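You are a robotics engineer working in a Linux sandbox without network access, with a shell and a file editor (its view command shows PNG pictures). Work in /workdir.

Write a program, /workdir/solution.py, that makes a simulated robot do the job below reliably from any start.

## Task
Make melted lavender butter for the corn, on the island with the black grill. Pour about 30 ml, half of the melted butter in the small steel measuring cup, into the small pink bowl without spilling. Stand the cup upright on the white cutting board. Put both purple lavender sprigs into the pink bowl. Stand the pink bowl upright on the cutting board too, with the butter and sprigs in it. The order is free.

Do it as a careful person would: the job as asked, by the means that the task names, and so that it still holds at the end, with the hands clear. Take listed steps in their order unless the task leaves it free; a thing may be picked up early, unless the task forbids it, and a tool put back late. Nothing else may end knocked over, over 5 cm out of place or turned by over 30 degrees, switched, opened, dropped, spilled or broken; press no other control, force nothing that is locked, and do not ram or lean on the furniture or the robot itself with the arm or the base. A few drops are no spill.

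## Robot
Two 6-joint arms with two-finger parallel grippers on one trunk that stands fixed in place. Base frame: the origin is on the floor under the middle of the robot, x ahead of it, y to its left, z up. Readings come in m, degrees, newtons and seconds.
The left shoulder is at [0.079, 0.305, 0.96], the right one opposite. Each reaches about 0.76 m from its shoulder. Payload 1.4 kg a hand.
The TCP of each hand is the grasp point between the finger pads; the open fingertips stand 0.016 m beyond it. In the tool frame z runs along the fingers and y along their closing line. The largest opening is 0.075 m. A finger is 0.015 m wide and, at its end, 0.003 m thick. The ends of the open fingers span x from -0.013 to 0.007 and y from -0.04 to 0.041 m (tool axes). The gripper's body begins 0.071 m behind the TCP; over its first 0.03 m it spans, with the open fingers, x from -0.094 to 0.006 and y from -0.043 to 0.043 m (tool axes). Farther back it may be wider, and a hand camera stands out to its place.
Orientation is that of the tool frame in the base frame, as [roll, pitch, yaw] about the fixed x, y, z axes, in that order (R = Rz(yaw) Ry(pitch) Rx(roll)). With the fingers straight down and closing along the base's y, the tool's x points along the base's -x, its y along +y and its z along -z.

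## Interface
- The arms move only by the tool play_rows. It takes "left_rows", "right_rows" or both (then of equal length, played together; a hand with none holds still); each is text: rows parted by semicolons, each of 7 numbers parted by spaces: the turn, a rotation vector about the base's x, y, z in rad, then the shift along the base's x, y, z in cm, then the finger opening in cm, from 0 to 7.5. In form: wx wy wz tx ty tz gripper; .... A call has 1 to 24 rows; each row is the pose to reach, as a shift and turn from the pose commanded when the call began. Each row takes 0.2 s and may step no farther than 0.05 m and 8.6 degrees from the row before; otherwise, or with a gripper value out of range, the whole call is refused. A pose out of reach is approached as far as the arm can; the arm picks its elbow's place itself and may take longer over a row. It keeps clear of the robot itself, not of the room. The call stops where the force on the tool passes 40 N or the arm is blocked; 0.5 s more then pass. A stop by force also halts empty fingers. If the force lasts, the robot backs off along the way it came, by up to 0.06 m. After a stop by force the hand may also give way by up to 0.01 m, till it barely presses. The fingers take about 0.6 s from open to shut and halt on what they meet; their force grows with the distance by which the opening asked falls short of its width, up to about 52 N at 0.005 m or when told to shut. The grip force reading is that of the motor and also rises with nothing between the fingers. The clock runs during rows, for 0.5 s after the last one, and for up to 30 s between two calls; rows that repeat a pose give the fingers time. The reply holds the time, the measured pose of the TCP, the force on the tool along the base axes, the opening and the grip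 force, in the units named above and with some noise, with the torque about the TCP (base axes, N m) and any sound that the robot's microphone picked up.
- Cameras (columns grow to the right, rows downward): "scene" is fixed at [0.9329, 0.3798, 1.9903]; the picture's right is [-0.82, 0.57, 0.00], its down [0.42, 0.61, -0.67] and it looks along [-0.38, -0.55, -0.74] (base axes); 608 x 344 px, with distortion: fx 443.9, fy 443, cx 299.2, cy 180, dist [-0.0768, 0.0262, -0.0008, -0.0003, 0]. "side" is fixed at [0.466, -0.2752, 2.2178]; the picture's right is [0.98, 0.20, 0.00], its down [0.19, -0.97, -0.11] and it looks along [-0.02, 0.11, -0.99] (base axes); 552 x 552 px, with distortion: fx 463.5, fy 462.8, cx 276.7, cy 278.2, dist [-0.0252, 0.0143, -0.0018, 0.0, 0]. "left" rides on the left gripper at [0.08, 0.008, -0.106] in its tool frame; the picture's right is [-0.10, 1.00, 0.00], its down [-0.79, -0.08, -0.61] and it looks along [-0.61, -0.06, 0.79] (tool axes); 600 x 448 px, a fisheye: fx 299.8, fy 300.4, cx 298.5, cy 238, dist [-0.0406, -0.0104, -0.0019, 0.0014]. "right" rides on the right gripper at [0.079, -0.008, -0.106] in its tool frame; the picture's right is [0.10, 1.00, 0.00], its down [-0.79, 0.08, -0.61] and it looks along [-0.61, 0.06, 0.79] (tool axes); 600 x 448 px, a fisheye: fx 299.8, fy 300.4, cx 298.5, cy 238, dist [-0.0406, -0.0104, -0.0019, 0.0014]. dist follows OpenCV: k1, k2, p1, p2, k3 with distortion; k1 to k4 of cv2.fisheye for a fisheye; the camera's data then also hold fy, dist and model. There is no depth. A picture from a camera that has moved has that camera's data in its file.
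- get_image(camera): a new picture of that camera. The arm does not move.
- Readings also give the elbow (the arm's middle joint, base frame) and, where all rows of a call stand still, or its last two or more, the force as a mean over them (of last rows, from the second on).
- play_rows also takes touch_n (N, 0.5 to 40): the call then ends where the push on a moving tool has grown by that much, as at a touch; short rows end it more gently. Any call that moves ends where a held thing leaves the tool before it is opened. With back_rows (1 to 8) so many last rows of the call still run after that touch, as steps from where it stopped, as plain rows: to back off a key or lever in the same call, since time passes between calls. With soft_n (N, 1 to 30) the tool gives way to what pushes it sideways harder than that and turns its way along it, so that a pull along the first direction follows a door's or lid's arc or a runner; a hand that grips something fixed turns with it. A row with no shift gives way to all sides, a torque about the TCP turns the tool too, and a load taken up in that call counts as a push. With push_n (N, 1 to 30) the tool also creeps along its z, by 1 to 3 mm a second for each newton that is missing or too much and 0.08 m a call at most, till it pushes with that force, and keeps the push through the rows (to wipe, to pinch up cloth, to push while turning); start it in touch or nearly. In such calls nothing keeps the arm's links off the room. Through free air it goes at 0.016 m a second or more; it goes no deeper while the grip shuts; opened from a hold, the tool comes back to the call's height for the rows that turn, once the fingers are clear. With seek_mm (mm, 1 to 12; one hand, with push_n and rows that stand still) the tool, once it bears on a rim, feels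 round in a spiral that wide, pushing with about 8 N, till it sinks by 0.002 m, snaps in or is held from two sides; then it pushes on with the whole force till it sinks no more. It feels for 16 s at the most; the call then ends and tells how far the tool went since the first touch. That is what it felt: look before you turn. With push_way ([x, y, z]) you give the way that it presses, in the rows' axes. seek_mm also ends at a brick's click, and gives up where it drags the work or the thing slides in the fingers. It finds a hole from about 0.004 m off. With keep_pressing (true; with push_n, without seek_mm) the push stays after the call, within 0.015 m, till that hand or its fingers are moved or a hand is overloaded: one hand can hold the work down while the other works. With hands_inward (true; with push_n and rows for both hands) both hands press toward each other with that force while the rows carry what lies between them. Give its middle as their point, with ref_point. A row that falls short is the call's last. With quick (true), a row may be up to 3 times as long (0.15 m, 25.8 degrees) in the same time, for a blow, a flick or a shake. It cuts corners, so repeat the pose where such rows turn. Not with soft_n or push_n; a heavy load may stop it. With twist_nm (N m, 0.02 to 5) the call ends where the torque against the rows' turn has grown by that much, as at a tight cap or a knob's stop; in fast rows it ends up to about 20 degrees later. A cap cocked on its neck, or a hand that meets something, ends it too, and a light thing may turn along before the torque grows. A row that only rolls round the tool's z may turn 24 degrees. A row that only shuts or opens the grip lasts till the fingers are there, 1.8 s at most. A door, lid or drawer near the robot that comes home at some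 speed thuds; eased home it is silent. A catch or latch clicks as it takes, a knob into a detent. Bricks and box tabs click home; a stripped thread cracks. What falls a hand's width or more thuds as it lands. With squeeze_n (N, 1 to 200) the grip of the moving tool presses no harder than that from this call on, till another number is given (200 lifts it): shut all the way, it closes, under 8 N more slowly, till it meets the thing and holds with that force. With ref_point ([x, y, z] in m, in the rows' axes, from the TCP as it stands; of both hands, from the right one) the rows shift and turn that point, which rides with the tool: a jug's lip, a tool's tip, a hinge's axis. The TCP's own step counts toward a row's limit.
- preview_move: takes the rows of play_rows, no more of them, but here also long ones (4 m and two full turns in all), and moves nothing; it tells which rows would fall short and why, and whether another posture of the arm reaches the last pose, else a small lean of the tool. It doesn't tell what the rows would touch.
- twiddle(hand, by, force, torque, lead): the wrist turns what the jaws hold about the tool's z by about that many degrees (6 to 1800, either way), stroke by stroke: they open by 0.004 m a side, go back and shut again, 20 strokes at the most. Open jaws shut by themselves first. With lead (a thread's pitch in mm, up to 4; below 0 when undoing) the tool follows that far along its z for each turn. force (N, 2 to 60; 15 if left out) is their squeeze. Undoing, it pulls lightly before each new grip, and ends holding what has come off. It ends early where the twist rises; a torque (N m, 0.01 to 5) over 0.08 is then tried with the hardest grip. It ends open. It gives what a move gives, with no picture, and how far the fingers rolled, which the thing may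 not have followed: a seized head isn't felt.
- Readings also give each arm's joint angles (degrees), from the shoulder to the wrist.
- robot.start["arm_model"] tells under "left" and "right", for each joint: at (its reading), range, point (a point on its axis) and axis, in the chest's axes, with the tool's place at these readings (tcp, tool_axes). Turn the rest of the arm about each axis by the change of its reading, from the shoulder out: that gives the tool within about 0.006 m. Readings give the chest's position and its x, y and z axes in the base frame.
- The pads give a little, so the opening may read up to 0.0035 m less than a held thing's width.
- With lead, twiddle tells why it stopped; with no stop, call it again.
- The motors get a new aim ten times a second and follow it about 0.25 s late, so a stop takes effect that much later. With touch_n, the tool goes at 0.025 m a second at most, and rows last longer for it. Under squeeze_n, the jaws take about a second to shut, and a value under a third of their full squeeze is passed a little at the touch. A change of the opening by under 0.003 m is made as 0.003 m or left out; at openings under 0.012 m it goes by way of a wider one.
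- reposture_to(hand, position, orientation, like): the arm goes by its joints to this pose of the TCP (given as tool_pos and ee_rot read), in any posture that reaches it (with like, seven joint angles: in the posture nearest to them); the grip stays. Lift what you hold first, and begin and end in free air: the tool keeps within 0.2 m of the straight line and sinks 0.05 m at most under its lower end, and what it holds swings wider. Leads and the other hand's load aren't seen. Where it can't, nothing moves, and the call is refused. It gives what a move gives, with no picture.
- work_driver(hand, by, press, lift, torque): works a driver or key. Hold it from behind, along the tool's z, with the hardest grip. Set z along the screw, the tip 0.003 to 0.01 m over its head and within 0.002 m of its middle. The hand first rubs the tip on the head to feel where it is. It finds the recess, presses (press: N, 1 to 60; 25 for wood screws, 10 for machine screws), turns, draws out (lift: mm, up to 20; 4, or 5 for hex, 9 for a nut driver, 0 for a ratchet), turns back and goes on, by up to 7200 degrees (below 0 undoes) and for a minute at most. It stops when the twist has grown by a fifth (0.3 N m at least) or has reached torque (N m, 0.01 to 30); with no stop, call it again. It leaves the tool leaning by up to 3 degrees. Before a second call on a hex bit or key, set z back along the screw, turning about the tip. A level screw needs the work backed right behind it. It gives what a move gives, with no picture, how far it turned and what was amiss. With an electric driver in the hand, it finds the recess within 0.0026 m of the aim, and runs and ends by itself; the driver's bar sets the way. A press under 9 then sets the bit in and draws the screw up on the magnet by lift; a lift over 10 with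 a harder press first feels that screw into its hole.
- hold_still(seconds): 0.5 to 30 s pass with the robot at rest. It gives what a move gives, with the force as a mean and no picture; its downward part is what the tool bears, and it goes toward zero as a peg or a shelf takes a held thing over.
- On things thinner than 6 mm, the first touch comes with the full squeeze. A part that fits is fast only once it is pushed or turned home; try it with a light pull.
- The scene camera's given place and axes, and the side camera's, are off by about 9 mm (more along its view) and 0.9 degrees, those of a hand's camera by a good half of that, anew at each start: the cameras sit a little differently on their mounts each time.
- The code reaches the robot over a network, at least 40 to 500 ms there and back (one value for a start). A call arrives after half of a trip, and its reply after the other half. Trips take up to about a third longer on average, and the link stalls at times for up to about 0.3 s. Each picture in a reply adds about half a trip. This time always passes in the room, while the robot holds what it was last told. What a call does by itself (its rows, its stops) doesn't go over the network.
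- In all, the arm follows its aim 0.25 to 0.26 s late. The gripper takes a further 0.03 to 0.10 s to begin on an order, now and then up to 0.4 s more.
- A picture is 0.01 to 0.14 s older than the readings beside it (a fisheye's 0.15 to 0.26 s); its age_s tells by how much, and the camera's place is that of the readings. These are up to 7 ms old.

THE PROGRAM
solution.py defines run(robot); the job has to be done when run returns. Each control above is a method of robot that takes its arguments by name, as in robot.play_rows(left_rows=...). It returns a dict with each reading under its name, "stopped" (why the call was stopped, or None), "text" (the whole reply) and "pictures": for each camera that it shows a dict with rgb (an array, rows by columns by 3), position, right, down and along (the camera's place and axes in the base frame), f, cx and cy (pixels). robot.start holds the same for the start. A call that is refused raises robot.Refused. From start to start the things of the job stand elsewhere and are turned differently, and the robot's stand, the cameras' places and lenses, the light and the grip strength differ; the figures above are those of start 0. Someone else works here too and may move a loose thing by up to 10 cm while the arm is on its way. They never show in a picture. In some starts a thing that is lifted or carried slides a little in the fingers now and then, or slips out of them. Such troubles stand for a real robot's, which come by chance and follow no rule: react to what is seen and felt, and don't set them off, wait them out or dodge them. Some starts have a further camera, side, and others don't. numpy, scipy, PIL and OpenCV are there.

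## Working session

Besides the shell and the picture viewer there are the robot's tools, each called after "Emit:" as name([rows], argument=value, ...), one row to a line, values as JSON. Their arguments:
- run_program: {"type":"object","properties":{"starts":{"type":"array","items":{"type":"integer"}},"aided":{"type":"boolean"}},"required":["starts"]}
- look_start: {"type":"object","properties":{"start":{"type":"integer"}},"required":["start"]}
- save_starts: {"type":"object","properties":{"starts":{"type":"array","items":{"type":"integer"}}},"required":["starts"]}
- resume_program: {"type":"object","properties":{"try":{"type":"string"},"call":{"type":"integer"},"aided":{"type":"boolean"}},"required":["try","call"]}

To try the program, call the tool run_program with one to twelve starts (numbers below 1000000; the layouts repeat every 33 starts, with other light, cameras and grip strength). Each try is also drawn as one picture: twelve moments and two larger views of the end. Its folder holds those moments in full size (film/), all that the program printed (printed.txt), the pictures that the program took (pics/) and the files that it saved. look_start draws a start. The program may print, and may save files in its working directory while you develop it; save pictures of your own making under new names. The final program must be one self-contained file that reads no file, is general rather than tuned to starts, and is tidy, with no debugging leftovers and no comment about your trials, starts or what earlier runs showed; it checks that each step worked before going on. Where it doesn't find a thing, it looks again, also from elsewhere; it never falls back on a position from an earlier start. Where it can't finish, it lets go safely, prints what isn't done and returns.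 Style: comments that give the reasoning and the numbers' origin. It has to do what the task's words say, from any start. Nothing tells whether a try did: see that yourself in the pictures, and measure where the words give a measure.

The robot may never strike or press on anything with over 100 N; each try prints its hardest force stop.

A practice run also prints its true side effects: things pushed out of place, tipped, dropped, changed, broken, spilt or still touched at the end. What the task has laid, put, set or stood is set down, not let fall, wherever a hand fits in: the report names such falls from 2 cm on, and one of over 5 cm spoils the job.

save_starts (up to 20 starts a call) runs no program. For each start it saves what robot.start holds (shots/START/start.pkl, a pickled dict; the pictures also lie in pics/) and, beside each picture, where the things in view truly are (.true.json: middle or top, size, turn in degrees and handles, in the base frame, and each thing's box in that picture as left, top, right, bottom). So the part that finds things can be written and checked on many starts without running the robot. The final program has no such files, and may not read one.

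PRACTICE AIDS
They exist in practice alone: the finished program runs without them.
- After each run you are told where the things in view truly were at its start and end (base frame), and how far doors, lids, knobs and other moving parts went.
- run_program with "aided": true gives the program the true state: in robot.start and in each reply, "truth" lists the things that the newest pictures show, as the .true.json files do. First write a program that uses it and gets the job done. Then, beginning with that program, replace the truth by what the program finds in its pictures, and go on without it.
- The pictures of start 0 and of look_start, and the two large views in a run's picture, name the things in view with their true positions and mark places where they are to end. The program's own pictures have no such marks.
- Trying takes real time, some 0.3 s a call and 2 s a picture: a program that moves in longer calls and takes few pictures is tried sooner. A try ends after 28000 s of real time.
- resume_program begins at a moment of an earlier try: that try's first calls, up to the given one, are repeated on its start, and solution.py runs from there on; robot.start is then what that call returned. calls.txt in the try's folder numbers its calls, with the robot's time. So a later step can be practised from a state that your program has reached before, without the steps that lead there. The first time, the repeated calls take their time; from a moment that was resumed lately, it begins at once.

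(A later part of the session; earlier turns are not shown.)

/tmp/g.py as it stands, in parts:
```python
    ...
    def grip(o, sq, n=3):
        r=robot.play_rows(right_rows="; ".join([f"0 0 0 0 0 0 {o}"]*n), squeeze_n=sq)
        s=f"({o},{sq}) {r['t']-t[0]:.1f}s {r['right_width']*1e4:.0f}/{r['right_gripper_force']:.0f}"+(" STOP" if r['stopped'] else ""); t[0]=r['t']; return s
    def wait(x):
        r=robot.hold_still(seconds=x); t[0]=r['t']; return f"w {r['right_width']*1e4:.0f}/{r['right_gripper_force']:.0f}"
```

```bash
cd /workdir; grep -n "def move_sprig" -A 110 src/p6_job.py; grep -n "def grip" -A 30 src/p3_arm.py; cat /tmp/g.py
```

```text
668:    def move_sprig(self):
669-        arm, world = self.arm, self.world
670-        if (plan := self.come_over_sprig()) is None:
671-            # One that slipped out of the fingers may have fallen into the bowl.
672-            if not self.bowl_shows(len(world.laid) + 1):
673-                raise Trouble("no loose sprig was found")
674-            world.laid.append(0)
675-            return
676-        (grasp, pull), sprig = plan, world.sprigs[0]
677-        tool = sprig @ grasp
678-        arm.slide(shift(z=0.018) @ tool, 0.0015)
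679-        if not arm.press(tool[2, 3] - 0.012):
680-            raise Trouble("the fingers do not meet the worktop")
681-        debug('pressed', (inverse(sprig) @ arm.pose @ inverse(grasp))[:3, 3])
682-        if pull is not None:
683-            steps = np.outer(sprig[:3, :3] @ pull, np.linspace(0, 1, 15)[1:])
684-            arm.play(np.eye(4), shift(*steps), push_n=3, push_way=[0, 0, -1])
685-            debug('raked', (inverse(sprig) @ arm.pose @ inverse(grasp))[:3, 3])
686-            arm.rise(SPRIG_HOVER)
687-            world.sprigs[0] = sprig @ shift(*pull)
688-            self.scout.locate_sprig()
689-            debug('now at', (inverse(sprig) @ world.sprigs[0])[:3, 3], angle_between(sprig, world.sprigs[0]))
690-            if from_sprigs(apply(sprig, SPRIG_BALLS[:, :3]), world.sprigs).max() < MOVED:
691-                raise Trouble("the sprig did not come along")
692-            return
693-        # A leaning hand rests on one fingertip, which lifts as it closes: so press in between.
694-        arm.grip(0.013)
695-        arm.press(tool[2, 3] - 0.012)
696-        debug('rest', arm.pose[2, 3], arm.reply[arm.name + "_ft_force"])
697-        # The full squeeze, which comes under 6 mm, can break a sprig, and it is hardly thicker.
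698-        # So the fingers shut gently: slowly, as they do under 8 N, and not dragging on the top.
699-        arm.ease_off()
700-        debug('eased', arm.pose[2, 3], arm.reply[arm.name + "_ft_force"])
701-        arm.grip(0, 6)
702-        debug('width', arm.width)
703-        debug('tight', arm.width)
704-        arm.load = held_sprig(grasp)
705-        arm.check_load()
706-        debug('draw', (clear_of_bowl(arm, arm.pose) - arm.pose)[:3, 3])
707-        # An end that lies under the bowl would tip it over on the way up.
708-        self.pinch = clear_of_bowl(arm, arm.pose)
709-        arm.slide(self.pinch, 0.004, 2)
710-        arm.rise(SPRIG_HOVER)
711-        self.lay_sprig()
712-        self.check_sprigs()
713-
714-    def lay_sprig(self):
715-        arm, world, trust = self.arm, self.world, False
716-        for _ in range(TRIES):
717-            bowl = world.at["bowl"]
718-            room, tool = best_release(arm, arm.load.pose, world.laid, arm.pose)
719-            if room < 0:
720-                raise Trouble("the hand does not get into the bowl")
721-            # It is carried just over the rim, so that it would not fall far if it slipped.
722-            over = tool @ arm.load.pose
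723-            over[2, 3] = bowl[2, 3] + BOWL_HEIGHT + 0.013
724-            try:
725-                way = arm.way_with_load(over)
726-            except Trouble:
727-                # A big turn may only be possible joint by joint.
728-                way = arm.way_to(arm.solve(over @ inverse(arm.load.pose)))
729-            arm.follow(way)
730-            debug('over', (arm.pose @ arm.load.pose)[2, 3] - TOP)
731-            view = self.eye.look()
732-            seen = self.scout.spot(BOWL, view) is not None or BOWL_RIM.is_at(view, bowl[:3, 3])
733-            if not (seen or trust):
734-                debug('bowl not seen under sprig')
735-                # The camera may be level with the rim: then a look from elsewhere has to do.
736-                self.scout.locate(BOWL)
737-                trust = True
738-            elif self.stays(BOWL, bowl):
739-                break
740-            debug('hover bowl', (world.at["bowl"] - bowl)[:3, 3])
741-        else:
742-            raise Trouble("the bowl does not stay in its place")
743-        debug('release', room, arm.width)
744-        tool = world.at["bowl"] @ inverse(bowl) @ tool
745-        arm.slide(shift(z=0.025) @ tool, 0.003, 2)
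746-        arm.slide(tool, tries=2)
747-        world.laid.append(heading((arm.pose @ arm.load.pose)[:2, 0]))
748-        world.sprigs.pop(0)
749-        self.release()
750-        arm.rise(0.06)
751-
752-    def return_sprig(self):
753-        """Takes the held sprig down to where it lay, or beside that if the bowl is there now."""
754-        arm = self.arm
755-        tool = clear_of_bowl(arm, self.pinch)
756-        arm.go(arm.solve(over_sprig(arm, tool)))
757-        arm.slide(shift(z=0.012) @ tool, 0.004, 2, STEADY)
758-        self.world.sprigs[0] = tool @ arm.load.pose
759-
760-    # -- checking and recovering -------------------------------------------------------------
761-    def bowl_shows(self, count):
762-        return any(sprigs_in_bowl(*sighting) >= count for sighting in self.scout.into_bowl(3))
763-
764-    def check_sprigs(self):
765-        """Tells whether the bowl shows all sprigs that were laid into it."""
766-        count = len(self.world.laid)
767-        if count == 0 or self.bowl_shows(count):
768-            return True
769-        # One sprig may hide the other, so it counts as missing only if it is clearly seen outside.
770-        if self.scout.sweep(3 - count, 0.42):
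771-            self.world.laid.pop()
772-            raise Trouble("a sprig lies outside the bowl")
773-        return False
774-
775-    def inspect(self):
776-        """Looks at everything once more; what is amiss then counts as not done."""
777-        world, scout = self.world, self.scout
778-        middle = (world.at["bowl"] + world.at["cup"])[:2, 3] / 2
244:    def grip(self, opening, squeeze=200):
245-        self.opening = opening
246-        self.stay(3, squeeze_n=squeeze)
247-
248-    def wait(self, seconds):
249-        self.note(self.robot.hold_still(seconds=seconds))
250-        self.check_load()
def run(robot):
    t=[robot.start["t"]]
    def grip(o, sq, n=3):
        r=robot.play_rows(right_rows="; ".join([f"0 0 0 0 0 0 {o}"]*n), squeeze_n=sq)
        s=f"({o},{sq}) {r['t']-t[0]:.1f}s {r['right_width']*1e4:.0f}/{r['right_gripper_force']:.0f}"+(" STOP" if r['stopped'] else ""); t[0]=r['t']; return s
    def wait(x):
        r=robot.hold_still(seconds=x); t[0]=r['t']; return f"w {r['right_width']*1e4:.0f}/{r['right_gripper_force']:.0f}"
```

```bash
cd /workdir; for r in $(ls runs | awk -F_ '$1>=90' | grep -E "start(490|506|489)$" | grep -v "^113"); do echo "== $r"; grep -v "^def\|^    t=\|^    def\|^        r=\|^        s=" runs/$r/solution.py | head -8 | cut -c1-200; head -c 700 runs/$r/printed.txt; done 2>/dev/null | tail -150
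```

```text
    for w in (3.0,2.4,2.2,2.0,1.8):
        out=[]; w0=[]
        for k in range(36):
            w0.append(go([(0,w)]*3,squeeze_n=200)[0]); out.append(go([(0.5 if k%2 else -0.5,0)],squeeze_n=6))
        print(w, sorted(set(w0)), " ".join(f"{a}"+(f"/{b}" if b>1 else "") for a,b in sorted(out)))
3.0 [295, 299, 302, 306, 310] 0/12 68 112 112 122 122 126 130 137 140 140 140 140 140 140 140 140 140 140 140 140 144 151 169 180 180 198 202 202 202 202 202 202 202 205 212
2.4 [238, 241] 0 0 0/7 0/11 0/12 0/12 0/12 22 47 50 54 61 61 61 61 61 61 61 61 112 112 119 119 140 140 140 140 140 140 140 140 140 140 140 140 140
2.2 [220, 223] 0 0 0 0 0 0 0 0 0 0 0 0 0 0 0 0 0 0 0 0 0/9 0/34 0/46 4 4 11 79 119 119 119 119 119 119 122 122 122
2.0 [202] 0/11 0/11 0/11 0/34 0/34 0/34 0/34 0/34 0/34 0/34 0/34 0/34 0/34 0/34 0/34 0/35 0/35 0/35 0/35 0/35 0/35 0/35 0/35 0/35 61 61 65 101 101 101 101 101 101 101 101 101
1.8 [180] 0 0 0 0/11 0/11 0/11 0/11 0/11 0/11 0/11 0/11 0/11 0/11 0/12 0/12 0/12 0/12 0/1== 104_start490
    GOALS=[0.044,0.038,0.032,0.026,0.02,0.014,0.008,0.002,-0.004,-0.010,-0.016,-0.022]
    import numpy as np
    u=np.array([-0.990,-0.139])
        rows="; ".join(f"0 0 0 {100*d*u[0]*k/n:.3f} {100*d*u[1]*k/n:.3f} {100*z*k/n:.3f} 1.6" for k in range(1,n+1))
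    for goal in GOALS:
        grip(1.6,200); r=move(0,0.004,1)
        for _ in range(3):
            if abs(goal-along(r))>0.0015: r=move(goal-along(r))
47 0.9354 (0,6) 2.0s 40/8 (0,6) 2.1s 36/10
37 0.9371 (0,6) 1.3s 40/6 (0,6) 1.6s 40/4
30 0.9371 (0,6) 1.6s 32/22 (0,6) 2.1s 32/11
25 0.9374 (0,6) 2.1s 32/11 (0,6) 1.5s 32/11
17 0.9373 (0,6) 2.2s 32/10 (0,6) 2.1s 32/10
13 0.9373 (0,6) 2.1s 32/10 (0,6) 2.1s 32/11
7 0.9371 (0,6) 2.5s 29/10 (0,6) 2.1s 29/10
1 0.9373 (0,6) 2.1s 29/10 (0,6) 2.1s 29/11
-6 0.9372 (0,6) 1.9s 29/10 (0,6) 1.9s 29/11
-12 0.9371 (0,6) 2.3s 29/10 (0,6) 2.4s 29/11
-18 0.9372 (0,6) 1.9s 29/11 (0,6) 1.8s 29/10
-26 0.9374 (0,6) 2.0s 29/10 (0,6) 2.1s 29/11
== 105_start490
    print(wait(1.0), grip(0,6), grip(0,15), grip(0,22), grip(0,28), grip(0,34), wait(2))
w 130/0 (0,6) 2.1s 50/9 (0,15) 1.2s 47/16 (0,22) 1.2s 47/23 (0,28) 1.2s 43/28 (0,34) 1.2s 40/33 w 40/33
== 106_start490
    print(wait(1.0), grip(0,6), grip(0,22), grip(0,34), grip(0,40), grip(0,45), wait(2))
w 130/0 (0,6) 2.1s 50/9 (0,22) 1.2s 47/21 (0,34) 1.2s 40/32 (0,40) 1.2s 40/32 (0,45) 1.2s 22/60 w 18/60
== 107_start490
    for o in (0.6,0.55,0.5,0.45,0.42,0.4,0.38,0.35):
        out=[]
        for k in range(3):
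            out+= [grip(o,200), wait(0.5)]; grip(1.3,200)
        print(*out)
(0.6,200) 1.2s 58/0 w 58/0 (0.6,200) 1.2s 58/1 w 58/1 (0.6,200) 1.4s 54/2 w 54/2
(0.55,200) 1.4s 54/3 w 54/2 (0.55,200) 1.4s 50/4 w 50/3 (0.55,200) 1.3s 65/0 w 65/0
(0.5,200) 1.4s 54/2 w 54/3 (0.5,200) 1.4s 50/4 w 50/4 (0.5,200) 1.4s 50/5 w 50/4
(0.45,200) 1.4s 50/5 w 50/5 (0.45,200) 1.4s 50/5 w 50/5 (0.45,200) 1.4s 50/6 w 50/6
(0.42,200) 1.2s 50/6 w 50/6 (0.42,200) 1.3s 50/6 w 50/6 (0.42,200) 1.2s 50/6 w 50/6
(0.4,200) 1.4s 50/6 w 50/6 (0.4,200) 1.2s 50/6 w 50/6 (0.4,200) 1.2s 50/6 w 50/5
(0.38,200) 1.0s 43/4 STOP w 43/4 (0.38,200) 1.7s 43/0 w 36/4 (0.38,200) 1.4s 40/3 w 40/3
(0.35,200) 1.2s 40/2 w 40/1 (0.35,200) 1.6s 36/3 w 36/2 (0.35,200) 1.4s 36/3 w 36/3
== 108_start490
    for o in (0.45,0.5,0.55):
        out=[]
        for k in range(14):
            out.append(g(o,200)+">"+g(0,6)); grip(1.3,200)
        print(o," | ".join(out))
0.45 61/11>43/7 | 47/1>32/10 | 47/0>29/9 | 36/0>29/10 | 54/0>29/10 | 54/0>29/9 | 54/0>29/10 | 54/0>29/10 | 54/0>29/10 | 54/0>29/10 | 54/0>29/10 | 54/0>29/10 | 54/0>29/10 | 54/0>29/10
0.5 54/0>29/10 | 54/0>29/10 | 54/0>29/10 | 54/0>29/10 | 54/0>29/10 | 54/0>29/10 | 54/0>29/10 | 54/0>29/10 | 54/0>29/10 | 54/0>29/10 | 54/0>29/10 | 54/0>29/10 | 54/0>29/10 | 54/0>29/10
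0.55 54/0>29/10 | 54/0>29/10 | 54/0>29/10 | 54/0>29/10 | 54/0>29/10 | 54/0>29/10 | 54/0>29/10 | 54/0>29/10 | 54/0>29/10 | 54/0>29/10 | 54/0>29/10 | 54/0>29/10 | 54/0>29/10 | 54/0>29/9
== 109_start490
from collections import Counter
        d=r['t']-t[0]; t[0]=r['t']; return round(r['right_width']*1e4), round(r['right_gripper_force']), d
    for w in (1.2,1.25,1.3,1.35,1.4,1.45,1.5,1.55,1.6,1.65,1.7,1.9,2.1,2.3):
        out=[]; w0=[]
        for k in range(20):
            w0.append(go([(0,w)]*3,squeeze_n=200)[0]); out.append(go([(0.5 if k%2 else -0.5,0)],squeeze_n=6))
        f=lambda o:" ".join(f"{a}"+(f"/{b}" if b>1 else "")+(f"x{n}" if n>1 else "") for (a,b),n in sorted(Counter(x[:2] for x in o).items()))
        print(w, sorted(set(w0)), "short:", f([o for o in out if o[2]<1.1]), "long:", f([o for o in out if o[2]>=1.1]))
1.2 [115, 119, 122] short: 0x2 0/46x2 4 7 long: 0x8 0/46x3 4x3
1.25 [119, 122, 130] short: 0x8 0/34 long: 0x7 0/46 4x2 7
1.3 [130, 133] short: 0x3 7 long: 0x12 0/24 0/44 4x2
1.35 [130, 137, 140] short: 0x3 0/21 0/34 0/35 7 long: 0x4 0/11 0/34x3 0/35x5
1.4 [140] short: 0/12x2 0/34x2 0/35x4 long: 0/12x2 0/34x5 0/35x5
1.45 [140] short: 0/11 0/12 0/34x2 0/35x6 long: 0/11 0/12 0/34x3 0/35x5
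1.5 [151] short: 0 0/11x3 0/12x9 long: 0 0/11x3 0/12x3
1.55 [151, 158] short: 0x2 25 long: 0x13 0/10 0/29 0/34 0/35
1.6 [158, 162] short: 0x8 0/32 40 long: 0x9 0/34
1.65 [158, 162, 166, 169] short: 0x5 4 long: 0x10 0/42 0/46 4 7
1.7 [169] short: 0/11 40x6 43 long: 0/6x2 0/12 0/34x6 0/35x3
1.9 [191] short: 0/34== 110_start490
    out=[]
    for k in range(25):
        s,w,f=g(0.4,6)
        if f>=4: s2,w,f=g(0,6); s+=">"+s2
        out.append(s)
        if w<39: break
        grip(1.3,200)
    print(" | ".join(out))
1.5s 43/3 STOP | 1.6s 43/3 | 1.6s 43/2 | 1.5s 43/3 | 1.6s 43/2 | 1.6s 43/3 | 1.6s 43/2 | 1.6s 43/3 | 1.4s 50/0 | 1.4s 43/5>1.3s 43/5 | 1.4s 50/0 | 1.4s 43/5>1.2s 43/5 | 1.6s 43/5>1.2s 43/5 | 1.6s 43/4>1.2s 43/4 | 1.5s 43/3 | 1.5s 43/3 | 1.6s 43/4>1.2s 43/4 | 1.6s 43/4>1.2s 32/8
== 111_start490
        return f"{r['right_width']*1e4:.0f}/{r['right_gripper_force']:.0f}"+(" STOP" if r['stopped'] else "")
    for k in range(14):
        out=[]
        for o in (0.62,0.54,0.46,0.38,0.30,0.22):
            s,w,f=g(o,200); out.append(s)
            if f>=4: break
            grip(1.3,200)
        out+=["up",lift(2,o),lift(-2,o)]
0.54 65/3 65/6 up 65/6 65/6
0.3 58/0 54/1 54/0 43/1 36/7 up 36/7 36/8
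0.38 72/0 65/0 47/0 40/4 up 40/4 40/4
0.38 58/0 54/0 43/0 40/5 up 40/5 40/5
0.3 58/0 54/0 47/0 40/3 STOP 32/34 up 32/4 32/5
0.3 65/0 47/0 50/0 43/0 32/4 STOP up 32/3 32/4
0.3 65/0 43/0 50/0 43/0 29/4 up 29/5 29/4
0.22 61/0 61/0 43/0 47/0 36/0 14/0 up 25/0 25/0
0.22 50/0 43/0 50/0 40/0 36/0 14/0 up 29/0 29/0
0.22 58/0 58/0 58/0 32/0 22/0 25/0 up 29/0 29/0
0.22 58/0 54/0 50/0 40/0 40/0 18/0 up 14/0 14/0
0.22 72/0 43/0 50/0 36/0 36/0 29/0 up 18/0 18/0
0.22 58/0 54/0 50/0 40/0 40/0 22/0 up 22/0 22/0
0.22 61/0 61/0 40/0 40/0 40/0 32/7 up 32/7 32/7
== 112_start489
    s = robot.start
    print({k: s[k] for k in s if k.startswith("right") and "elbow" not in k}, s["t"], s.get("stopped"))
{'right_tool_pos': [0.499, 0.1055, 0.9517], 'right_ee_rot': [164.5, 37.9, 160.0], 'right_ft_force': [-4.6, -3.6, -2.1], 'right_torque': [-0.12, 0.09, -0.08], 'right_width': 0.0281, 'right_gripper_force': 0.1, 'right_joint angles': [46.7, 62.0, 0.0, 22.2, 63.5, 115.9, 53.7], "right joints allow a turn about the tool's z of": [60.0, 0.0]} 416.7 stopped in row 5 (right hand): the force on the tool passed its limit at 40 N (the readings are from after the stop); the commanded pose is now the measured one
== 114_start506
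    s = robot.start
    print({k: s[k] for k in s if k.startswith("right") and "joint" not in k and "elbow" not in k}, s["t"])
{'right_tool_pos': [0.3286, -0.0408, 0.9412], 'right_ee_rot': [-177.5, 22.1, -124.3], 'right_ft_force': [-2.1, -0.7, -0.1], 'right_mean force': [-1.41, -0.84, 0.19], 'right_torque': [0.03, -0.06, -0.02], 'right_width': 0.0061, 'right_gripper_force': 24.2} 250.8
== 115_start506
    s = robot.start
    print({k: s[k] for k in s if k.startswith("right") and "joint" not in k and "elbow" not in k}, s["t"])
{'right_tool_pos': [0.393, -0.1516, 0.9349], 'right_ee_rot': [178.4, -7.7, 87.8], 'right_ft_force': [-1.4, -0.3, 0.5], 'right_mean force': [-3.06, -1.21, 0.26], 'right_torque': [-0.01, -0.05, -0.01], 'right_width': 0.0029, 'right_gripper_force': 51.1} 301.6
== 116_start490
    s=robot.start; print(s['right_width'], s['right_gripper_force'], s['right_tool_pos'])
        d=r['t']-t[0]; t[0]=r['t']
        return f"{r['right_width']*1e4:.0f}/{r['right_gripper_force']:.0f}"+("S" if r['stopped'] else "")+(f"({d:.1f})" if d>1.5 else "")
    for name,sq,n in (("plain",200,3),("one row",200,1),("sq6",6,3)):
        print(name)
        for o in (0.7,0.6,0.55,0.5,0.45,0.4,0.35,0.3,0.25,0.2,0.1):
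            out=[]
            for k in range(5):
0.0054 60.3 [0.4674, -0.3096, 0.9801]
plain
0.7 72/3 79/8 101/6S(2.3) 76/6 76/8S(1.9) w 76/9
0.6 76/15 76/14 79/14 79/14 79/14 w 79/13
0.55 76/23(1.7) 76/24(1.9) 79/23 76/23 76/22(1.7) w 76/22
0.5 68/49 68/45(1.8) 68/49 76/47(1.6) 79/29(1.7) w 79/29
0.45 76/46 79/47(1.6) 79/46 79/36 79/35(1.7) w 79/36
0.4 79/44 83/35(1.9) 79/46 83/35 79/46 w 79/46
0.35 79/36 79/46(1.8) 79/46 79/45 79/47 w 79/46
0.3 79/46 79/46 79/46 79/46 83/46 w 79/46
0.25 83/36 83/34 83/34 83/34 83/34 w 83/34
0.2 83/34 83/34 83/34 83/34 83/34 w 83/34
0.1 79/60 79/60 83/60 79/60 79/60 w 79/60
one row
0.7 86/15 83/44 86/13 83/43 86/12 w 86/12
0.6 86/20 86/20 86/21 83/45 83/43 w 83/42
0.55 83/30(1.6) 83/29 83/29 83/30 83/29 w
```

```bash
cd /workdir; ls runs/107_start490 runs/107_start490/film | head -20; for r in $(ls runs | awk -F_ '$1>=90 && $1<=102' | grep -E "start(490|506|489)$"); do echo "== $r"; sed -n '7,20p' runs/$r/solution.py | cut -c1-170 | head -6; head -c 330 runs/$r/printed.txt; echo; done 2>/dev/null
```

```text
runs/107_start490:
calls.txt
film
film.png
printed.txt
solution.py

runs/107_start490/film:
00_249s.png
01_262s.png
02_262s.png
03_276s.png
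04_276s.png
05_291s.png
06_291s.png
07_308s.png
08_308s.png
09_325s.png
10_325s.png
11_340s.png
== 090_start490
{'right_tool_pos': [0.3649, -0.2099, 0.9541], 'right_ee_rot': [179.2, 30.5, 178.2], 'right_ft_force': [-1.9, -0.3, 0.0], 'right_torque': [0.05, 0.04, 0.01], 'right_width': 0.0277, 'right_gripper_force': 0.1} 280.4

== 091_start490
{'right_tool_pos': [0.3372, -0.1796, 0.9372], 'right_ee_rot': [179.5, 12.3, -173.4], 'right_ft_force': [-1.5, -0.6, -0.1], 'right_torque': [0.01, -0.03, -0.01], 'right_width': 0.013, 'right_gripper_force': 0.1} 249.4

== 092_start490
{'right_tool_pos': [0.3363, -0.1801, 0.9372], 'right_ee_rot': [179.7, 12.1, -173.3], 'right_ft_force': [-0.6, -0.6, -0.6], 'right_mean force': [-2.0, -1.27, 0.0], 'right_torque': [0.0, 0.01, 0.02], 'right_width': 0.0029, 'right_gripper_force': 54.2} 250.8

== 093_start490
        r=robot.hold_still(seconds=x); t[0]=r['t']; return f"w {r['right_width']*1e4:.0f}/{r['right_gripper_force']:.0f}"
    print(grip(0,6), wait(0.5), wait(1), grip(0,6))
    out=[]
    for k in range(30):
        grip(1.3,200); out.append(grip(0,6))
    print(" | ".join(out))
1.4s 29/54 w 36/9 w 36/8 1.2s 36/8
1.5s 36/8 | 1.6s 36/7 | 1.6s 40/4 | 1.6s 32/21 | 2.1s 32/9 | 2.1s 29/10 | 1.8s 29/11 | 1.9s 29/10 | 1.9s 29/10 | 2.1s 29/11 | 1.9s 29/11 | 1.9s 29/11 | 1.8s 29/11 | 2.1s 29/10 | 2.3s 29/10 | 1.8s 29/11 | 2.0s 29/10 | 2.3s 29/10 | 2.3s 29/10 | 1.9s 29/10 | 1.9s 29/10 | 2.1s 29/11 | 1.8s 29/11 | 
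== 094_start490
        r=robot.hold_still(seconds=x); t[0]=r['t']; return f"w {r['right_width']*1e4:.0f}/{r['right_gripper_force']:.0f}"
    print(grip(0.25,6), wait(0.5), grip(0,6), wait(0.5))
    for o in (0.25,0.3,0.2,0.25,0.3,0.2):
        print(grip(1.3,200), grip(o,6), grip(0,6))
(0.25,6) 1.4s 29/54 w 18/60 (0,6) 1.2s 29/10 w 29/10
(1.3,200) 1.4s 126/0 (0.25,6) 1.1s 25/4 STOP (0,6) 1.2s 29/6
(1.3,200) 1.4s 130/0 (0.3,6) 1.4s 43/0 (0,6) 1.4s 29/10
(1.3,200) 1.4s 126/0 (0.2,6) 1.2s 29/7 STOP (0,6) 1.2s 29/6
(1.3,200) 1.2s 130/0 (0.25,6) 2.1s 29/6 (0,6) 1.2s 29/6
(1.3,200) 1.4s 130/0 (0.3,6) 1.6s 32/2 (0,6)
== 095_start490
        r=robot.hold_still(seconds=x); t[0]=r['t']; return f"w {r['right_width']*1e4:.0f}/{r['right_gripper_force']:.0f}"
    print(grip(1.6,6), grip(1.3,6), wait(0.7), grip(0,6), wait(0.5))
(1.6,6) 1.2s 162/0 (1.3,6) 1.2s 130/0 w 130/0 (0,6) 2.1s 50/9 w 50/9

== 096_start490
        r=robot.hold_still(seconds=x); t[0]=r['t']; return f"w {r['right_width']*1e4:.0f}/{r['right_gripper_force']:.0f}"
    print(wait(1.0), grip(0,6), wait(0.5))
w 130/0 (0,6) 2.1s 50/9 w 50/9

== 097_start490
        r=robot.hold_still(seconds=x); t[0]=r['t']; return f"w {r['right_width']*1e4:.0f}/{r['right_gripper_force']:.0f}"
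    print(grip(0.45,6), wait(0.5), grip(0,6), wait(0.5))
(0.45,6) 1.4s 54/0 STOP w 54/0 (0,6) 1.4s 32/9 w 32/9

== 098_start490
        r=robot.hold_still(seconds=x); t[0]=r['t']; return f"w {r['right_width']*1e4:.0f}/{r['right_gripper_force']:.0f}"
    print(grip(0.45,6), wait(0.5), grip(1.3,200), grip(0.45,6), grip(0.25,6), wait(0.5))
(0.45,6) 1.4s 54/0 STOP w 54/0 (1.3,200) 1.4s 133/0 (0.45,6) 6.0s 50/2 (0.25,6) 1.4s 22/52 STOP w 22/50

== 099_start490
    a=[];b=[];c=[]
    for k in range(200):
        go([(0,1.3)]*3,squeeze_n=200); a.append(go([(0,0)]*3,squeeze_n=6))
    print(sorted(Counter((x[0],x[1],x[2]//10*10) for x in a).items()))
    for k in range(120):
        s=0.1 if k%2 else -0.1
[((1.4, 0, 40), 1), ((1.5, 0, 0), 23), ((1.5, 0, 30), 2), ((1.5, 0, 40), 1), ((1.5, 1, 0), 1), ((1.6, 0, 0), 137), ((1.6, 0, 20), 7), ((1.6, 0, 30), 8), ((1.6, 0, 40), 3), ((1.6, 1, 0), 2), ((1.7, 0, 0), 7), ((1.7, 0, 30), 2), ((1.8, 0, 0), 3), ((1.8, 0, 30), 2), ((1.9, 0, 0), 1)]
[((0.8, 0, 0), 34), ((0.8, 0, 20), 2), ((0.8, 0,
== 100_start490
      for w in (7.5,3):
        out=[]
        for k in range(3):
            go([(0,w)]*4,squeeze_n=200); out.append(go([(0,0)],squeeze_n=sq))
        for k in range(2):
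            go([(0,w)]*4,squeeze_n=200); out.append("mv "+go([(0.5 if k else -0.5,0)],squeeze_n=sq))
1 7.5 ['5.4s 0/13', '5.2s 0/0', '5.2s 0/0', 'mv 1.4s 59/0', 'mv 1.3s 59/0']
1 3 ['2.4s 0/15', '2.3s 0/11', '2.4s 0/11', 'mv 1.4s 11/0', 'mv 1.2s 14/0']
2 7.5 ['5.4s 0/0', '5.4s 0/15', '5.4s 0/23', 'mv 1.6s 53/0', 'mv 0.8s 64/0']
2 3 ['2.4s 0/22', '2.5s 0/12', '2.4s 0/12', 'mv 1.4s 14/0', 'mv 1.3s 14/0']
4 7.5 ['5.4s 0/0', '5.4s 
== 101_start490
        r=robot.hold_still(seconds=x); t[0]=r['t']; return f"w {r['right_width']*1e4:.0f}/{r['right_gripper_force']:.0f}"
    print(grip(0,2), wait(0.5), grip(0,6), wait(0.5))
(0,2) 1.4s 29/54 w 36/7 (0,6) 1.2s 36/6 w 36/6

== 102_start490
        r=robot.hold_still(seconds=x); t[0]=r['t']; return f"w {r['right_width']*1e4:.0f}/{r['right_gripper_force']:.0f}"
    W=1.3
    robot.play_rows(right_rows="; ".join([f"0 0 0 0 0 0 {W}"]*3), squeeze_n=200)
    robot.play_rows(right_rows="; ".join([f"0 0 0 0 0 0 {W}"]*4), push_n=3, push_way=[0,0,-1])
    for _ in range(4):
        r=robot.play_rows(right_rows=f"0 0 0 0 0 0.2 {W}")
249.4 [0.3373, -0.1795, 0.9372] 0.013
(0,6) 2.0s 36/8 w 36/9
```

```bash
cd /workdir; cp /tmp/g.py solution.py; cat >> solution.py <<'E'
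    def lift(z,o):
        r=robot.play_rows(right_rows="; ".join(f"0 0 0 0 0 {z*k/3:.3f} {o}" for k in (1,2,3))); t[0]=r['t']
        return f"l {r['right_width']*1e4:.0f}/{r['right_gripper_force']:.0f}"+(" STOP "+r['stopped'] if r['stopped'] else "")
    print(grip(0.2,200), wait(0.5), wait(1))
    for o in (0.2,0.2,0.2,0.2,0.16,0.16,0.16,0.16,0.25,0.25,0.25):
        print(grip(1.3,200), grip(o,200), wait(0.5))
E
```

```text
(no output)
```

Emit:
resume_program(try="089_start490", call=127)

```text
start 490: the program ran to its end; ended at 297 s after 36 calls; force stops 0; side effects: lavender sprig broken; lavender sprig is still touched; picture: runs/117_start490/film.png
truly, at the start (base frame, m): measuring cup middle [0.442, -0.53, 0.946], turned -99.0 degrees; small bowl middle [0.484, -0.242, 0.957], turned 90.0 degrees; cutting board top [0.716, -0.452, 0.924], turned 90.0 degrees; lavender sprig middle [0.326, -0.182, 0.924], turned -172.0 degrees; pink bowl top [0.484, -0.242, 0.927], turned 90.0 degrees; lavender sprig middle [0.363, -0.21, 0.924], turned -180.0 degrees; teaspoon middle [0.325, -0.383, 0.928], turned -83.0 degrees; electric grill cord middle [0.449, 0.484, 0.93]; corn cob middle [0.428, 0.048, 1.077], turned -90.0 degrees; corn cob middle [0.504, 0.076, 1.076], turned 90.0 degrees; grill plate middle [0.542, 0.078, 1.048], turned 90.0 degrees; chicken thigh middle [0.603, 0.168, 1.066]; electric grill middle [0.542, 0.078, 0.98], turned 90.0 degrees; jar cap middle [0.525, -0.659, 1.032], turned 117.0 degrees; lavender jar middle [0.525, -0.659, 0.976], turned 117.0 degrees; tongs middle [0.647, 0.385, 0.935], turned -170.0 degrees
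truly, at the end (base frame, m): measuring cup middle [0.644, -0.548, 0.95], turned -116.0 degrees; small bowl middle [0.484, -0.242, 0.957], turned 90.0 degrees; cutting board top [0.716, -0.452, 0.924], turned 90.0 degrees; lavender sprig middle [0.325, -0.182, 0.924], turned -172.0 degrees; pink bowl top [0.484, -0.242, 0.927], turned 90.0 degrees; lavender sprig middle [0.363, -0.21, 0.924], turned -180.0 degrees; teaspoon middle [0.325, -0.383, 0.928], turned -83.0 degrees; electric grill cord middle [0.449, 0.484, 0.93]; corn cob middle [0.428, 0.048, 1.077], turned -90.0 degrees; corn cob middle [0.504, 0.076, 1.076], turned 90.0 degrees; grill plate middle [0.542, 0.078, 1.048], turned 90.0 degrees; chicken drumstick middle [0.579, -0.004, 1.066]; chicken thigh middle [0.603, 0.168, 1.066]; electric grill middle [0.542, 0.078, 0.98], turned 90.0 degrees; tongs middle [0.647, 0.385, 0.935], turned -170.0 degrees; chicken thigh middle [0.652, -0.009, 1.065]
(0.2,200) 1.9s 36/18 w 36/17 w 36/17
(1.3,200) 1.4s 137/0 (0.2,200) 1.4s 40/15 w 40/15
(1.3,200) 1.4s 130/0 (0.2,200) 1.4s 40/13 w 40/13
(1.3,200) 1.4s 130/0 (0.2,200) 1.4s 40/13 w 40/13
(1.3,200) 1.4s 130/0 (0.2,200) 1.4s 40/13 w 40/13
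(1.3,200) 1.4s 130/0 (0.16,200) 1.9s 32/13 w 32/13
(1.3,200) 1.5s 130/0 (0.16,200) 1.6s 29/9 w 29/10
(1.3,200) 1.4s 130/0 (0.16,200) 1.4s 18/60 w 18/60
(1.3,200) 1.4s 130/0 (0.16,200) 1.6s 18/60 w 18/60
(1.3,200) 1.3s 130/0 (0.25,200) 1.4s 29/7 w 29/6
(1.3,200) 1.4s 130/0 (0.25,200) 1.2s 29/6 w 29/7
(1.3,200) 1.4s 130/0 (0.25,200) 1.4s 29/7 w 29/7
```

```bash
cd /workdir; cat > solution.py <<'E'
from collections import Counter
def run(robot):
    def g(o,n=3):
        r=robot.play_rows(right_rows="; ".join([f"0 0 0 0 0 0 {o}"]*n), squeeze_n=200)
        return round(r['right_width']*1e4), round(r['right_gripper_force']/3)*3, "S" if r['stopped'] else ""
    print("first", g(0.24))
    for o in (0.26,0.24,0.22,0.20,0.18):
        out=[]
        for k in range(60):
            g(1.3); out.append(g(o))
        print(o, " ".join(f"{a}/{b}{s}"+(f"x{n}" if n>1 else "") for (a,b,s),n in sorted(Counter(out).items())))
E
```

```text
(no output)
```

Emit:
resume_program(try="113_start506", call=152)

```text
start 506: the program ran to its end; ended at 1278 s after 601 calls; force stops 0; side effects: lavender sprig broken; lavender sprig is still touched; picture: runs/118_start506/film.png
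truly, at the start (base frame, m): measuring cup middle [0.474, -0.272, 0.946], turned -104.0 degrees; small bowl middle [0.482, -0.064, 0.957], turned -90.0 degrees; cutting board top [0.716, -0.302, 0.924], turned 90.0 degrees; lavender sprig middle [0.328, -0.052, 0.924], turned 55.0 degrees; pink bowl top [0.482, -0.064, 0.927], turned -90.0 degrees; lavender sprig middle [0.393, -0.162, 0.924], turned -91.0 degrees; dish towel middle [0.449, -0.604, 0.938], its own corners [[0.524, -0.567, 0.934], [0.523, -0.638, 0.927], [0.542, -0.637, 0.939], [0.554, -0.59, 0.926]], 20% lying open; teaspoon middle [0.325, -0.233, 0.928], turned -83.0 degrees; jar cap middle [0.525, -0.509, 1.032], turned 117.0 degrees; electric grill cord middle [0.449, 0.634, 0.93]; lavender jar middle [0.525, -0.509, 0.976], turned 117.0 degrees; corn cob middle [0.428, 0.198, 1.077], turned -90.0 degrees; corn cob middle [0.504, 0.226, 1.076], turned 90.0 degrees; grill plate middle [0.542, 0.228, 1.048], turned 90.0 degrees; chicken thigh middle [0.603, 0.318, 1.066]; electric grill plug middle [0.4, 0.833, 1.015], turned 0.0 degrees
truly, at the end (base frame, m): measuring cup middle [0.608, -0.412, 0.95], turned -148.0 degrees; small bowl middle [0.482, -0.064, 0.957], turned -90.0 degrees; cutting board top [0.716, -0.302, 0.924], turned 90.0 degrees; lavender sprig middle [0.482, -0.067, 0.96], turned 63.0 degrees; pink bowl top [0.482, -0.064, 0.927], turned -90.0 degrees; lavender sprig middle [0.395, -0.162, 0.922], turned -93.0 degrees; teaspoon middle [0.325, -0.233, 0.928], turned -83.0 degrees; electric grill cord middle [0.449, 0.634, 0.93]; corn cob middle [0.428, 0.198, 1.077], turned -90.0 degrees; cutting board middle [0.716, -0.302, 0.922], turned 89.0 degrees; corn cob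 middle [0.504, 0.226, 1.076], turned 90.0 degrees; chicken drumstick middle [0.579, 0.146, 1.066]; lavender jar middle [0.525, -0.509, 0.976], turned 117.0 degrees; grill plate middle [0.542, 0.228, 1.048], turned 90.0 degrees; jar cap middle [0.525, -0.509, 1.032], turned 117.0 degrees; chicken thigh middle [0.603, 0.318, 1.066]
first (36, 9, '')
0.26 32/3x20 32/6x39 65/0S
0.24 22/6x4 25/0x3 25/3 25/3S 25/6x2 29/0x14 29/3 29/3S 29/6x10 32/0x13 32/3x3 32/6x6 32/9
0.22 22/3x3 22/6x10 25/0x13 25/3x13 29/0x12 32/0x9
0.2 22/3x12 22/6x12 25/0x14 25/3x8 29/0x14
0.18 11/60x5 14/18 18/6x5 18/57 22/0 22/3x10 22/6x20 22/48 25/0x11 25/3 29/0x4
```

```bash
cd /workdir; sed -n 150,300p src/p3_arm.py; grep -n "def held_sprig" -B2 -A12 src/*.py; grep -n "class Load" -A14 src/*.py; grep -n "Load *=" -B2 -A3 src/*.py
```

```text
    # -- moving ------------------------------------------------------------------------------
    def play(self, start, poses, **options):
        """Plays rows that lead from the pose start through these poses."""
        rows = [[*Rotation.from_matrix(pose[:3, :3] @ start[:3, :3].T).as_rotvec(),
                 *100 * (pose[:3, 3] - start[:3, 3]), 100 * self.opening] for pose in poses]
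        text = "; ".join(" ".join(f"{value:.4f}" for value in row) for row in rows)
        reply = self.robot.play_rows(**{self.name + "_rows": text}, **options)
        self.note(reply)
        if reply["stopped"]:
            raise Trouble(f"the arm was stopped: {reply['stopped']}")
        self.check_load()

    def check_load(self):
        # Empty fingers read under 0.8 mm; the thinnest hold, on the cup's wall, reads 2 mm.
        if self.load is not None and self.width < EMPTY:
            raise Trouble("the fingers hold nothing")

    def follow(self, path, pace=FREE):
        """Goes along a path of joint angles that begins at the present ones, easing in and out.

        Rows count from the last command, so whatever lead that has for a load's sag is kept.
        """
        path = np.asarray(path) - self.offsets
        if not np.isfinite(path).all():
            raise Trouble("a way leads out of the arm's reach")
        senses = [self.sense]
        for step in np.diff(path, axis=0):
            senses.append(np.clip(senses[-1] + step / 0.3, -1, 1))
        path, self.sense = path + FRICTION * senses, senses[-1]
        poses = tool_pose(self.side, path)
        steps = np.maximum(length(np.diff(poses[:, :3, 3], axis=0)) / pace[0],
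                           angle_between(poses[:-1], poses[1:]) / pace[1])
        done, start = np.r_[0, np.cumsum(steps + 1e-6)], poses[0]
        # A call has 24 rows at the most, and easing takes up to a third of them.
        calls = int(np.ceil(done[-1] / 16))
        for begin in np.arange(calls) * done[-1] / calls:
            count = int(np.ceil(1.45 * done[-1] / calls))
            speeds = np.minimum(np.sin(np.pi * (np.arange(count) + 0.5) / count), 0.6)
            marks = begin + np.cumsum(speeds) / speeds.sum() * done[-1] / calls
            rows = tool_pose(self.side, np.stack([np.interp(marks, done, q) for q in path.T], -1))
            self.play(start, rows)
            start = rows[-1]
            # To fall short by no more than the joints sag does no harm.
            debug('miss', (self.read_pose - start)[:3, 3], angle_between(self.read_pose, start), [v for k, v in self.reply.items() if "out of reach" in k]) if length((self.read_pose - start)[:3, 3]) > 0.012 or any("out of reach" in key for key in self.reply) else 0
            if (any("out of reach" in key for key in self.reply)
                    and mismatch(self.read_pose, start) > 0.01):
                raise Trouble("a pose was out of the arm's reach")

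    def go(self, goal):
        """Goes to the joint angles goal through free air."""
        self.follow(self.way_to(goal))

    def slide(self, goal, within=0.002, tries=4, pace=CREEP):
        """Moves the tool straight to a pose, and goes on while friction or sag leave it short."""
        for _ in range(tries):
            if mismatch(self.pose, goal) < within:
                return
            self.follow(self.solve(blend(self.pose, goal, np.linspace(0, 1, 12))), pace)

    def rise(self, height, pace=STEADY):
        """Goes straight up, or up and back along the fingers, as far as the arm reaches."""
        up, back = grid(height * np.array([1, 0.75, 0.5, 0.25]), (0, 0.02, 0.04))
        # Empty fingers begin close to what they let go, but a load has to be clear on its way too.
        shares = np.array([1] if self.load is None else [0.5, 0.75, 1])
        ways = shift(z=np.outer(up, shares)) @ self.pose @ shift(z=-np.outer(back, shares))
        room = self.room(self.solve(ways), load=self.load, load_touches=("top",)).min(1)
        goal = ways[np.argmax(np.minimum(room, SAFE) + 0.1 * up - 0.02 * back), -1]
        if self.reach_left(self.solve(goal)) > 1:
            self.slide(goal, 0.008, 2, pace)

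    def stay(self, rows, **options):
        self.play(np.eye(4), [np.eye(4)] * rows, **options)

    def press(self, lowest):
        """Sinks with a light push till the tool rests on something, or is below lowest."""
        while (height := self.pose[2, 3]) > lowest:
            # Through free air, four such rows sink by about 18 mm.
            self.stay(4, push_n=3, push_way=[0, 0, -1])
            if height - self.pose[2, 3] < 0.004:
                return True
        return False

    def ease_off(self):
        """Takes the push off a tool that rests on something, but does not lift it."""
        # The soft joints take up about 10 mm of the command before the tool comes free.
        resting = self.pose[2, 3]
        for _ in range(4):
            if self.pose[2, 3] < resting + 0.0005:
                self.play(np.eye(4), [shift(z=0.002)])
        # A joint that stuck may come free with a jump.
        if self.pose[2, 3] > resting + 0.0015:
            self.press(resting - 0.01)

    def grip(self, opening, squeeze=200):
        self.opening = opening
        self.stay(3, squeeze_n=squeeze)

    def wait(self, seconds):
        self.note(self.robot.hold_still(seconds=seconds))
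        self.check_load()
src/p5_plans.py-171-
src/p5_plans.py-172-
src/p5_plans.py:173:def held_sprig(grasp):
src/p5_plans.py-174-    """A sprig as it lies in the fingers, which turn it square to themselves as they shut."""
src/p5_plans.py-175-    along = apply(grasp, [(0, 0, FINGERTIP)])[0, 0]
src/p5_plans.py-176-    skew = wrap(2 * heading(grasp[:2, 1]) - 180) / 2
src/p5_plans.py-177-    return Load(inverse(grasp) @ shift(along) @ turn("z", skew) @ shift(-along), SPRIG_BALLS)
src/p5_plans.py-178-
src/p5_plans.py-179-
src/p5_plans.py-180-def best_sprig_grasp(eye, sprig, others):
src/p5_plans.py-181-    """Worth and pose of the best grasp on a sprig, with no pull; or None.
src/p5_plans.py-182-
src/p5_plans.py-183-    The hand may pitch along the sprig, but hardly lean across it: with one fingertip on the
src/p5_plans.py-184-    worktop, the other would then pass over a stem that is only 6 mm high.
src/p5_plans.py-185-    """
src/p3_arm.py:16:class Load:
src/p3_arm.py-17-    """A held thing: its pose in the tool's frame and the balls that wrap it."""
src/p3_arm.py-18-
src/p3_arm.py-19-    def __init__(self, pose, balls):
src/p3_arm.py-20-        self.pose, self.balls = pose, balls
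src/p3_arm.py-21-
src/p3_arm.py-22-
src/p3_arm.py-23-class Arm:
src/p3_arm.py-24-    def __init__(self, robot, name, world):
src/p3_arm.py-25-        self.robot, self.name, self.world = robot, name, world
src/p3_arm.py-26-        self.side = 1 if name == "right" else -1
src/p3_arm.py-27-        self.offsets = np.zeros(6)
src/p3_arm.py-28-        self.random = np.random.default_rng(0)
src/p3_arm.py-29-        self.note(robot.start)
src/p3_arm.py-30-        self.sense = np.zeros(6)        # in which each joint last moved, from -1 to 1
```

```bash
cd /workdir; cat > solution.py <<'E'
from collections import Counter
def run(robot):
    texts=Counter()
    def g(o,n=3,z=0):
        r=robot.play_rows(right_rows="; ".join([f"0 0 0 0 0 {z} {o}"]*n), squeeze_n=200)
        if r['stopped']: texts[r['stopped']]+=1
        return round(r['right_width']*1e4), round(r['right_gripper_force']/2)*2, "S" if r['stopped'] else ""
    def show(tag,out): print(tag, " ".join(f"{a}/{b}{s}"+(f"x{n}" if n>1 else "") for (a,b,s),n in sorted(Counter(out).items())))
    for o in (0.22,):
        out=[]
        for k in range(25):
            out.append(g(o)); g(1.3)
        print("sprig",o," ".join(f"{a}/{b}{s}" for a,b,s in out))
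    g(1.3,4,3)
    for w in (1.3,1.2,1.5):
      for o in (0.22,0.20):
        out=[]
        for k in range(40):
            g(w); out.append(g(o))
        show((w,o),out)
    print(texts)
E
```

```text
(no output)
```

Emit:
resume_program(try="113_start506", call=152)

```text
start 506: the program ran to its end; ended at 1014 s after 531 calls; force stops 0; side effects: none; picture: runs/119_start506/film.png
truly, at the start (base frame, m): measuring cup middle [0.474, -0.272, 0.946], turned -104.0 degrees; small bowl middle [0.482, -0.064, 0.957], turned -90.0 degrees; cutting board top [0.716, -0.302, 0.924], turned 90.0 degrees; lavender sprig middle [0.328, -0.052, 0.924], turned 55.0 degrees; pink bowl top [0.482, -0.064, 0.927], turned -90.0 degrees; lavender sprig middle [0.393, -0.162, 0.924], turned -91.0 degrees; dish towel middle [0.449, -0.604, 0.938], its own corners [[0.524, -0.567, 0.934], [0.523, -0.638, 0.927], [0.542, -0.637, 0.939], [0.554, -0.59, 0.926]], 20% lying open; teaspoon middle [0.325, -0.233, 0.928], turned -83.0 degrees; jar cap middle [0.525, -0.509, 1.032], turned 117.0 degrees; electric grill cord middle [0.449, 0.634, 0.93]; lavender jar middle [0.525, -0.509, 0.976], turned 117.0 degrees; corn cob middle [0.428, 0.198, 1.077], turned -90.0 degrees; corn cob middle [0.504, 0.226, 1.076], turned 90.0 degrees; grill plate middle [0.542, 0.228, 1.048], turned 90.0 degrees; chicken thigh middle [0.603, 0.318, 1.066]; electric grill plug middle [0.4, 0.833, 1.015], turned 0.0 degrees
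truly, at the end (base frame, m): measuring cup middle [0.608, -0.412, 0.95], turned -148.0 degrees; small bowl middle [0.482, -0.064, 0.957], turned -90.0 degrees; cutting board top [0.716, -0.302, 0.924], turned 90.0 degrees; lavender sprig middle [0.482, -0.067, 0.96], turned 63.0 degrees; pink bowl top [0.482, -0.064, 0.927], turned -90.0 degrees; lavender sprig middle [0.396, -0.162, 0.923], turned -93.0 degrees; teaspoon middle [0.325, -0.233, 0.928], turned -83.0 degrees; electric grill cord middle [0.449, 0.634, 0.93]; corn cob middle [0.428, 0.198, 1.077], turned -90.0 degrees; cutting board middle [0.716, -0.302, 0.922], turned 89.0 degrees; chicken drumstick middle [0.579, 0.146, 1.066]; corn cob middle [0.504, 0.226, 1.076], turned 90.0 degrees; lavender jar middle [0.525, -0.509, 0.976], turned 117.0 degrees; jar cap middle [0.525, -0.509, 1.032], turned 117.0 degrees; grill plate middle [0.542, 0.228, 1.048], turned 90.0 degrees; chicken thigh middle [0.603, 0.318, 1.066]
sprig 0.22 36/12 25/4S 29/0 25/4 32/0 25/4 32/0 29/2 25/6 29/0 25/6 29/0 25/4 29/0 25/4 32/0 25/2 25/8 29/0 25/4 29/0 25/4 29/0 25/4 29/0
(1.3, 0.22) 14/0x5 18/0 22/0x17 25/0x7 29/0x7 32/0x3
(1.3, 0.2) 11/0x5 14/0x6 22/0x14 25/0x8 29/0x7
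(1.2, 0.22) 11/0x3 14/0x8 18/0x10 22/0x4 25/0x5 29/0x8 32/0x2
(1.2, 0.2) 11/0x5 14/0x10 18/0x7 22/0x3 25/0x7 29/0x8
(1.5, 0.22) 14/0x8 18/0x2 22/0x10 25/0x6 29/0x7 32/0x7
(1.5, 0.2) 11/0x5 14/0x8 18/0x6 22/0x8 25/0x4 29/0x9
Counter({'stopped in row 2 (right hand): the held thing left the tool; the commanded pose is now the measured one': 1})
```

```bash
cd /workdir; head -3 runs/113_start506/calls.txt | cut -c1-200; for s in 500 501 502 503 504 505 506 507 508 509 510 511; do echo -n "$s: "; grep -n "squeeze_n.\{0,3\}6\b" runs/113_start$s/calls.txt | cut -c1-30 | tr '\n' ' '; echo; done
```

```text
1 9.9 s play_rows
2 10.9 s hold_still
3 11.0 s get_image
500: 
501: 
502: 
503: 
504: 
505: 
506: 
507: 
508: 
509: 
510: 
511: 
```

```bash
cd /workdir; grep -n -B7 -A2 " 250.8 s" runs/113_start506/calls.txt | cut -d- -f2- | tr '\n' ';'; echo; sed -n 145,156p runs/113_start506/calls.txt | tr '\n' ';'; cat > solution.py <<'E'
def run(robot):
    s=robot.start; print(s['t'], s['right_width'], s['right_gripper_force'])
    def g(o,n=3,z=0):
        r=robot.play_rows(right_rows="; ".join(f"0 0 0 0 0 {z*(k+1)/n:.3f} {o}" for k in range(n)), squeeze_n=200)
        return f"{r['right_width']*1e4:.0f}/{r['right_gripper_force']:.0f}"+("S" if r['stopped'] else "")
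    out=[]
    for k in range(20):
        out.append(g(0.22)); g(1.3)
    print(*out)
    print(g(0.22), g(0.22,4,3))
E
```

```text
114 243.6 s play_rows;115 245.0 s play_rows;116 246.3 s play_rows;117 247.1 s play_rows;118 247.9 s play_rows;119 248.6 s play_rows;120 249.4 s play_rows;121:121 250.8 s play_rows;122 252.8 s play_rows;123 255.4 s play_rows;
145 293.1 s play_rows;146 294.4 s play_rows;147 295.8 s play_rows;148 297.2 s play_rows;149 297.9 s play_rows;150 298.7 s play_rows;151 299.4 s play_rows;152 300.2 s play_rows;153 301.6 s play_rows;154 303.8 s play_rows;155 306.4 s play_rows;156 307.4 s hold_still;
```

Emit:
resume_program(try="113_start506", call=120)

```text
start 506: the program ran to its end; ended at 307 s after 42 calls; force stops 0; side effects: lavender sprig broken; lavender sprig is still touched; picture: runs/120_start506/film.png
truly, at the start (base frame, m): measuring cup middle [0.474, -0.272, 0.946], turned -104.0 degrees; small bowl middle [0.482, -0.064, 0.957], turned -90.0 degrees; cutting board top [0.716, -0.302, 0.924], turned 90.0 degrees; lavender sprig middle [0.328, -0.052, 0.924], turned 55.0 degrees; pink bowl top [0.482, -0.064, 0.927], turned -90.0 degrees; lavender sprig middle [0.393, -0.162, 0.924], turned -91.0 degrees; dish towel middle [0.449, -0.604, 0.938], its own corners [[0.524, -0.567, 0.934], [0.523, -0.638, 0.927], [0.542, -0.637, 0.939], [0.554, -0.59, 0.926]], 20% lying open; teaspoon middle [0.325, -0.233, 0.928], turned -83.0 degrees; jar cap middle [0.525, -0.509, 1.032], turned 117.0 degrees; electric grill cord middle [0.449, 0.634, 0.93]; lavender jar middle [0.525, -0.509, 0.976], turned 117.0 degrees; corn cob middle [0.428, 0.198, 1.077], turned -90.0 degrees; corn cob middle [0.504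, 0.226, 1.076], turned 90.0 degrees; grill plate middle [0.542, 0.228, 1.048], turned 90.0 degrees; chicken thigh middle [0.603, 0.318, 1.066]; electric grill plug middle [0.4, 0.833, 1.015], turned 0.0 degrees
truly, at the end (base frame, m): measuring cup middle [0.608, -0.412, 0.95], turned -148.0 degrees; small bowl middle [0.482, -0.064, 0.957], turned -90.0 degrees; cutting board top [0.716, -0.302, 0.924], turned 90.0 degrees; lavender sprig middle [0.324, -0.052, 0.948], turned 57.0 degrees; pink bowl top [0.482, -0.064, 0.927], turned -90.0 degrees; lavender sprig middle [0.393, -0.162, 0.924], turned -91.0 degrees; teaspoon middle [0.325, -0.233, 0.928], turned -83.0 degrees; electric grill cord middle [0.449, 0.634, 0.93]; corn cob middle [0.428, 0.198, 1.077], turned -90.0 degrees; chicken drumstick middle [0.579, 0.146, 1.066]; corn cob middle [0.504, 0.226, 1.076], turned 90.0 degrees; electric grill middle [0.542, 0.228, 0.98], turned 90.0 degrees; grill plate middle [0.542, 0.228, 1.048], turned 90.0 degrees; chicken thigh middle [0.652, 0.141, 1.065]; chicken thigh middle [0.603, 0.318, 1.066]; electric grill plug middle [0.4, 0.833, 1.015], turned 0.0 degrees
249.4 0.0126 0.0
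47/26 43/18 40/14 40/15 40/14 40/12 40/13 40/12 40/12 40/12 40/12 40/12 40/12 40/12 40/13 40/12 40/12 40/12 40/13 40/12
40/12 40/12
```

```bash
cd /workdir; cat > solution.py <<'E'
def run(robot):
    def g(o,n=3,z=0):
        r=robot.play_rows(right_rows="; ".join(f"0 0 0 0 0 {z*(k+1)/n:.3f} {o}" for k in range(n)), squeeze_n=200)
        return f"{r['right_width']*1e4:.0f}/{r['right_gripper_force']:.0f}"+("S" if r['stopped'] else "")
    print(g(0.22), g(0.22,4,3))
E
```

```text
(no output)
```

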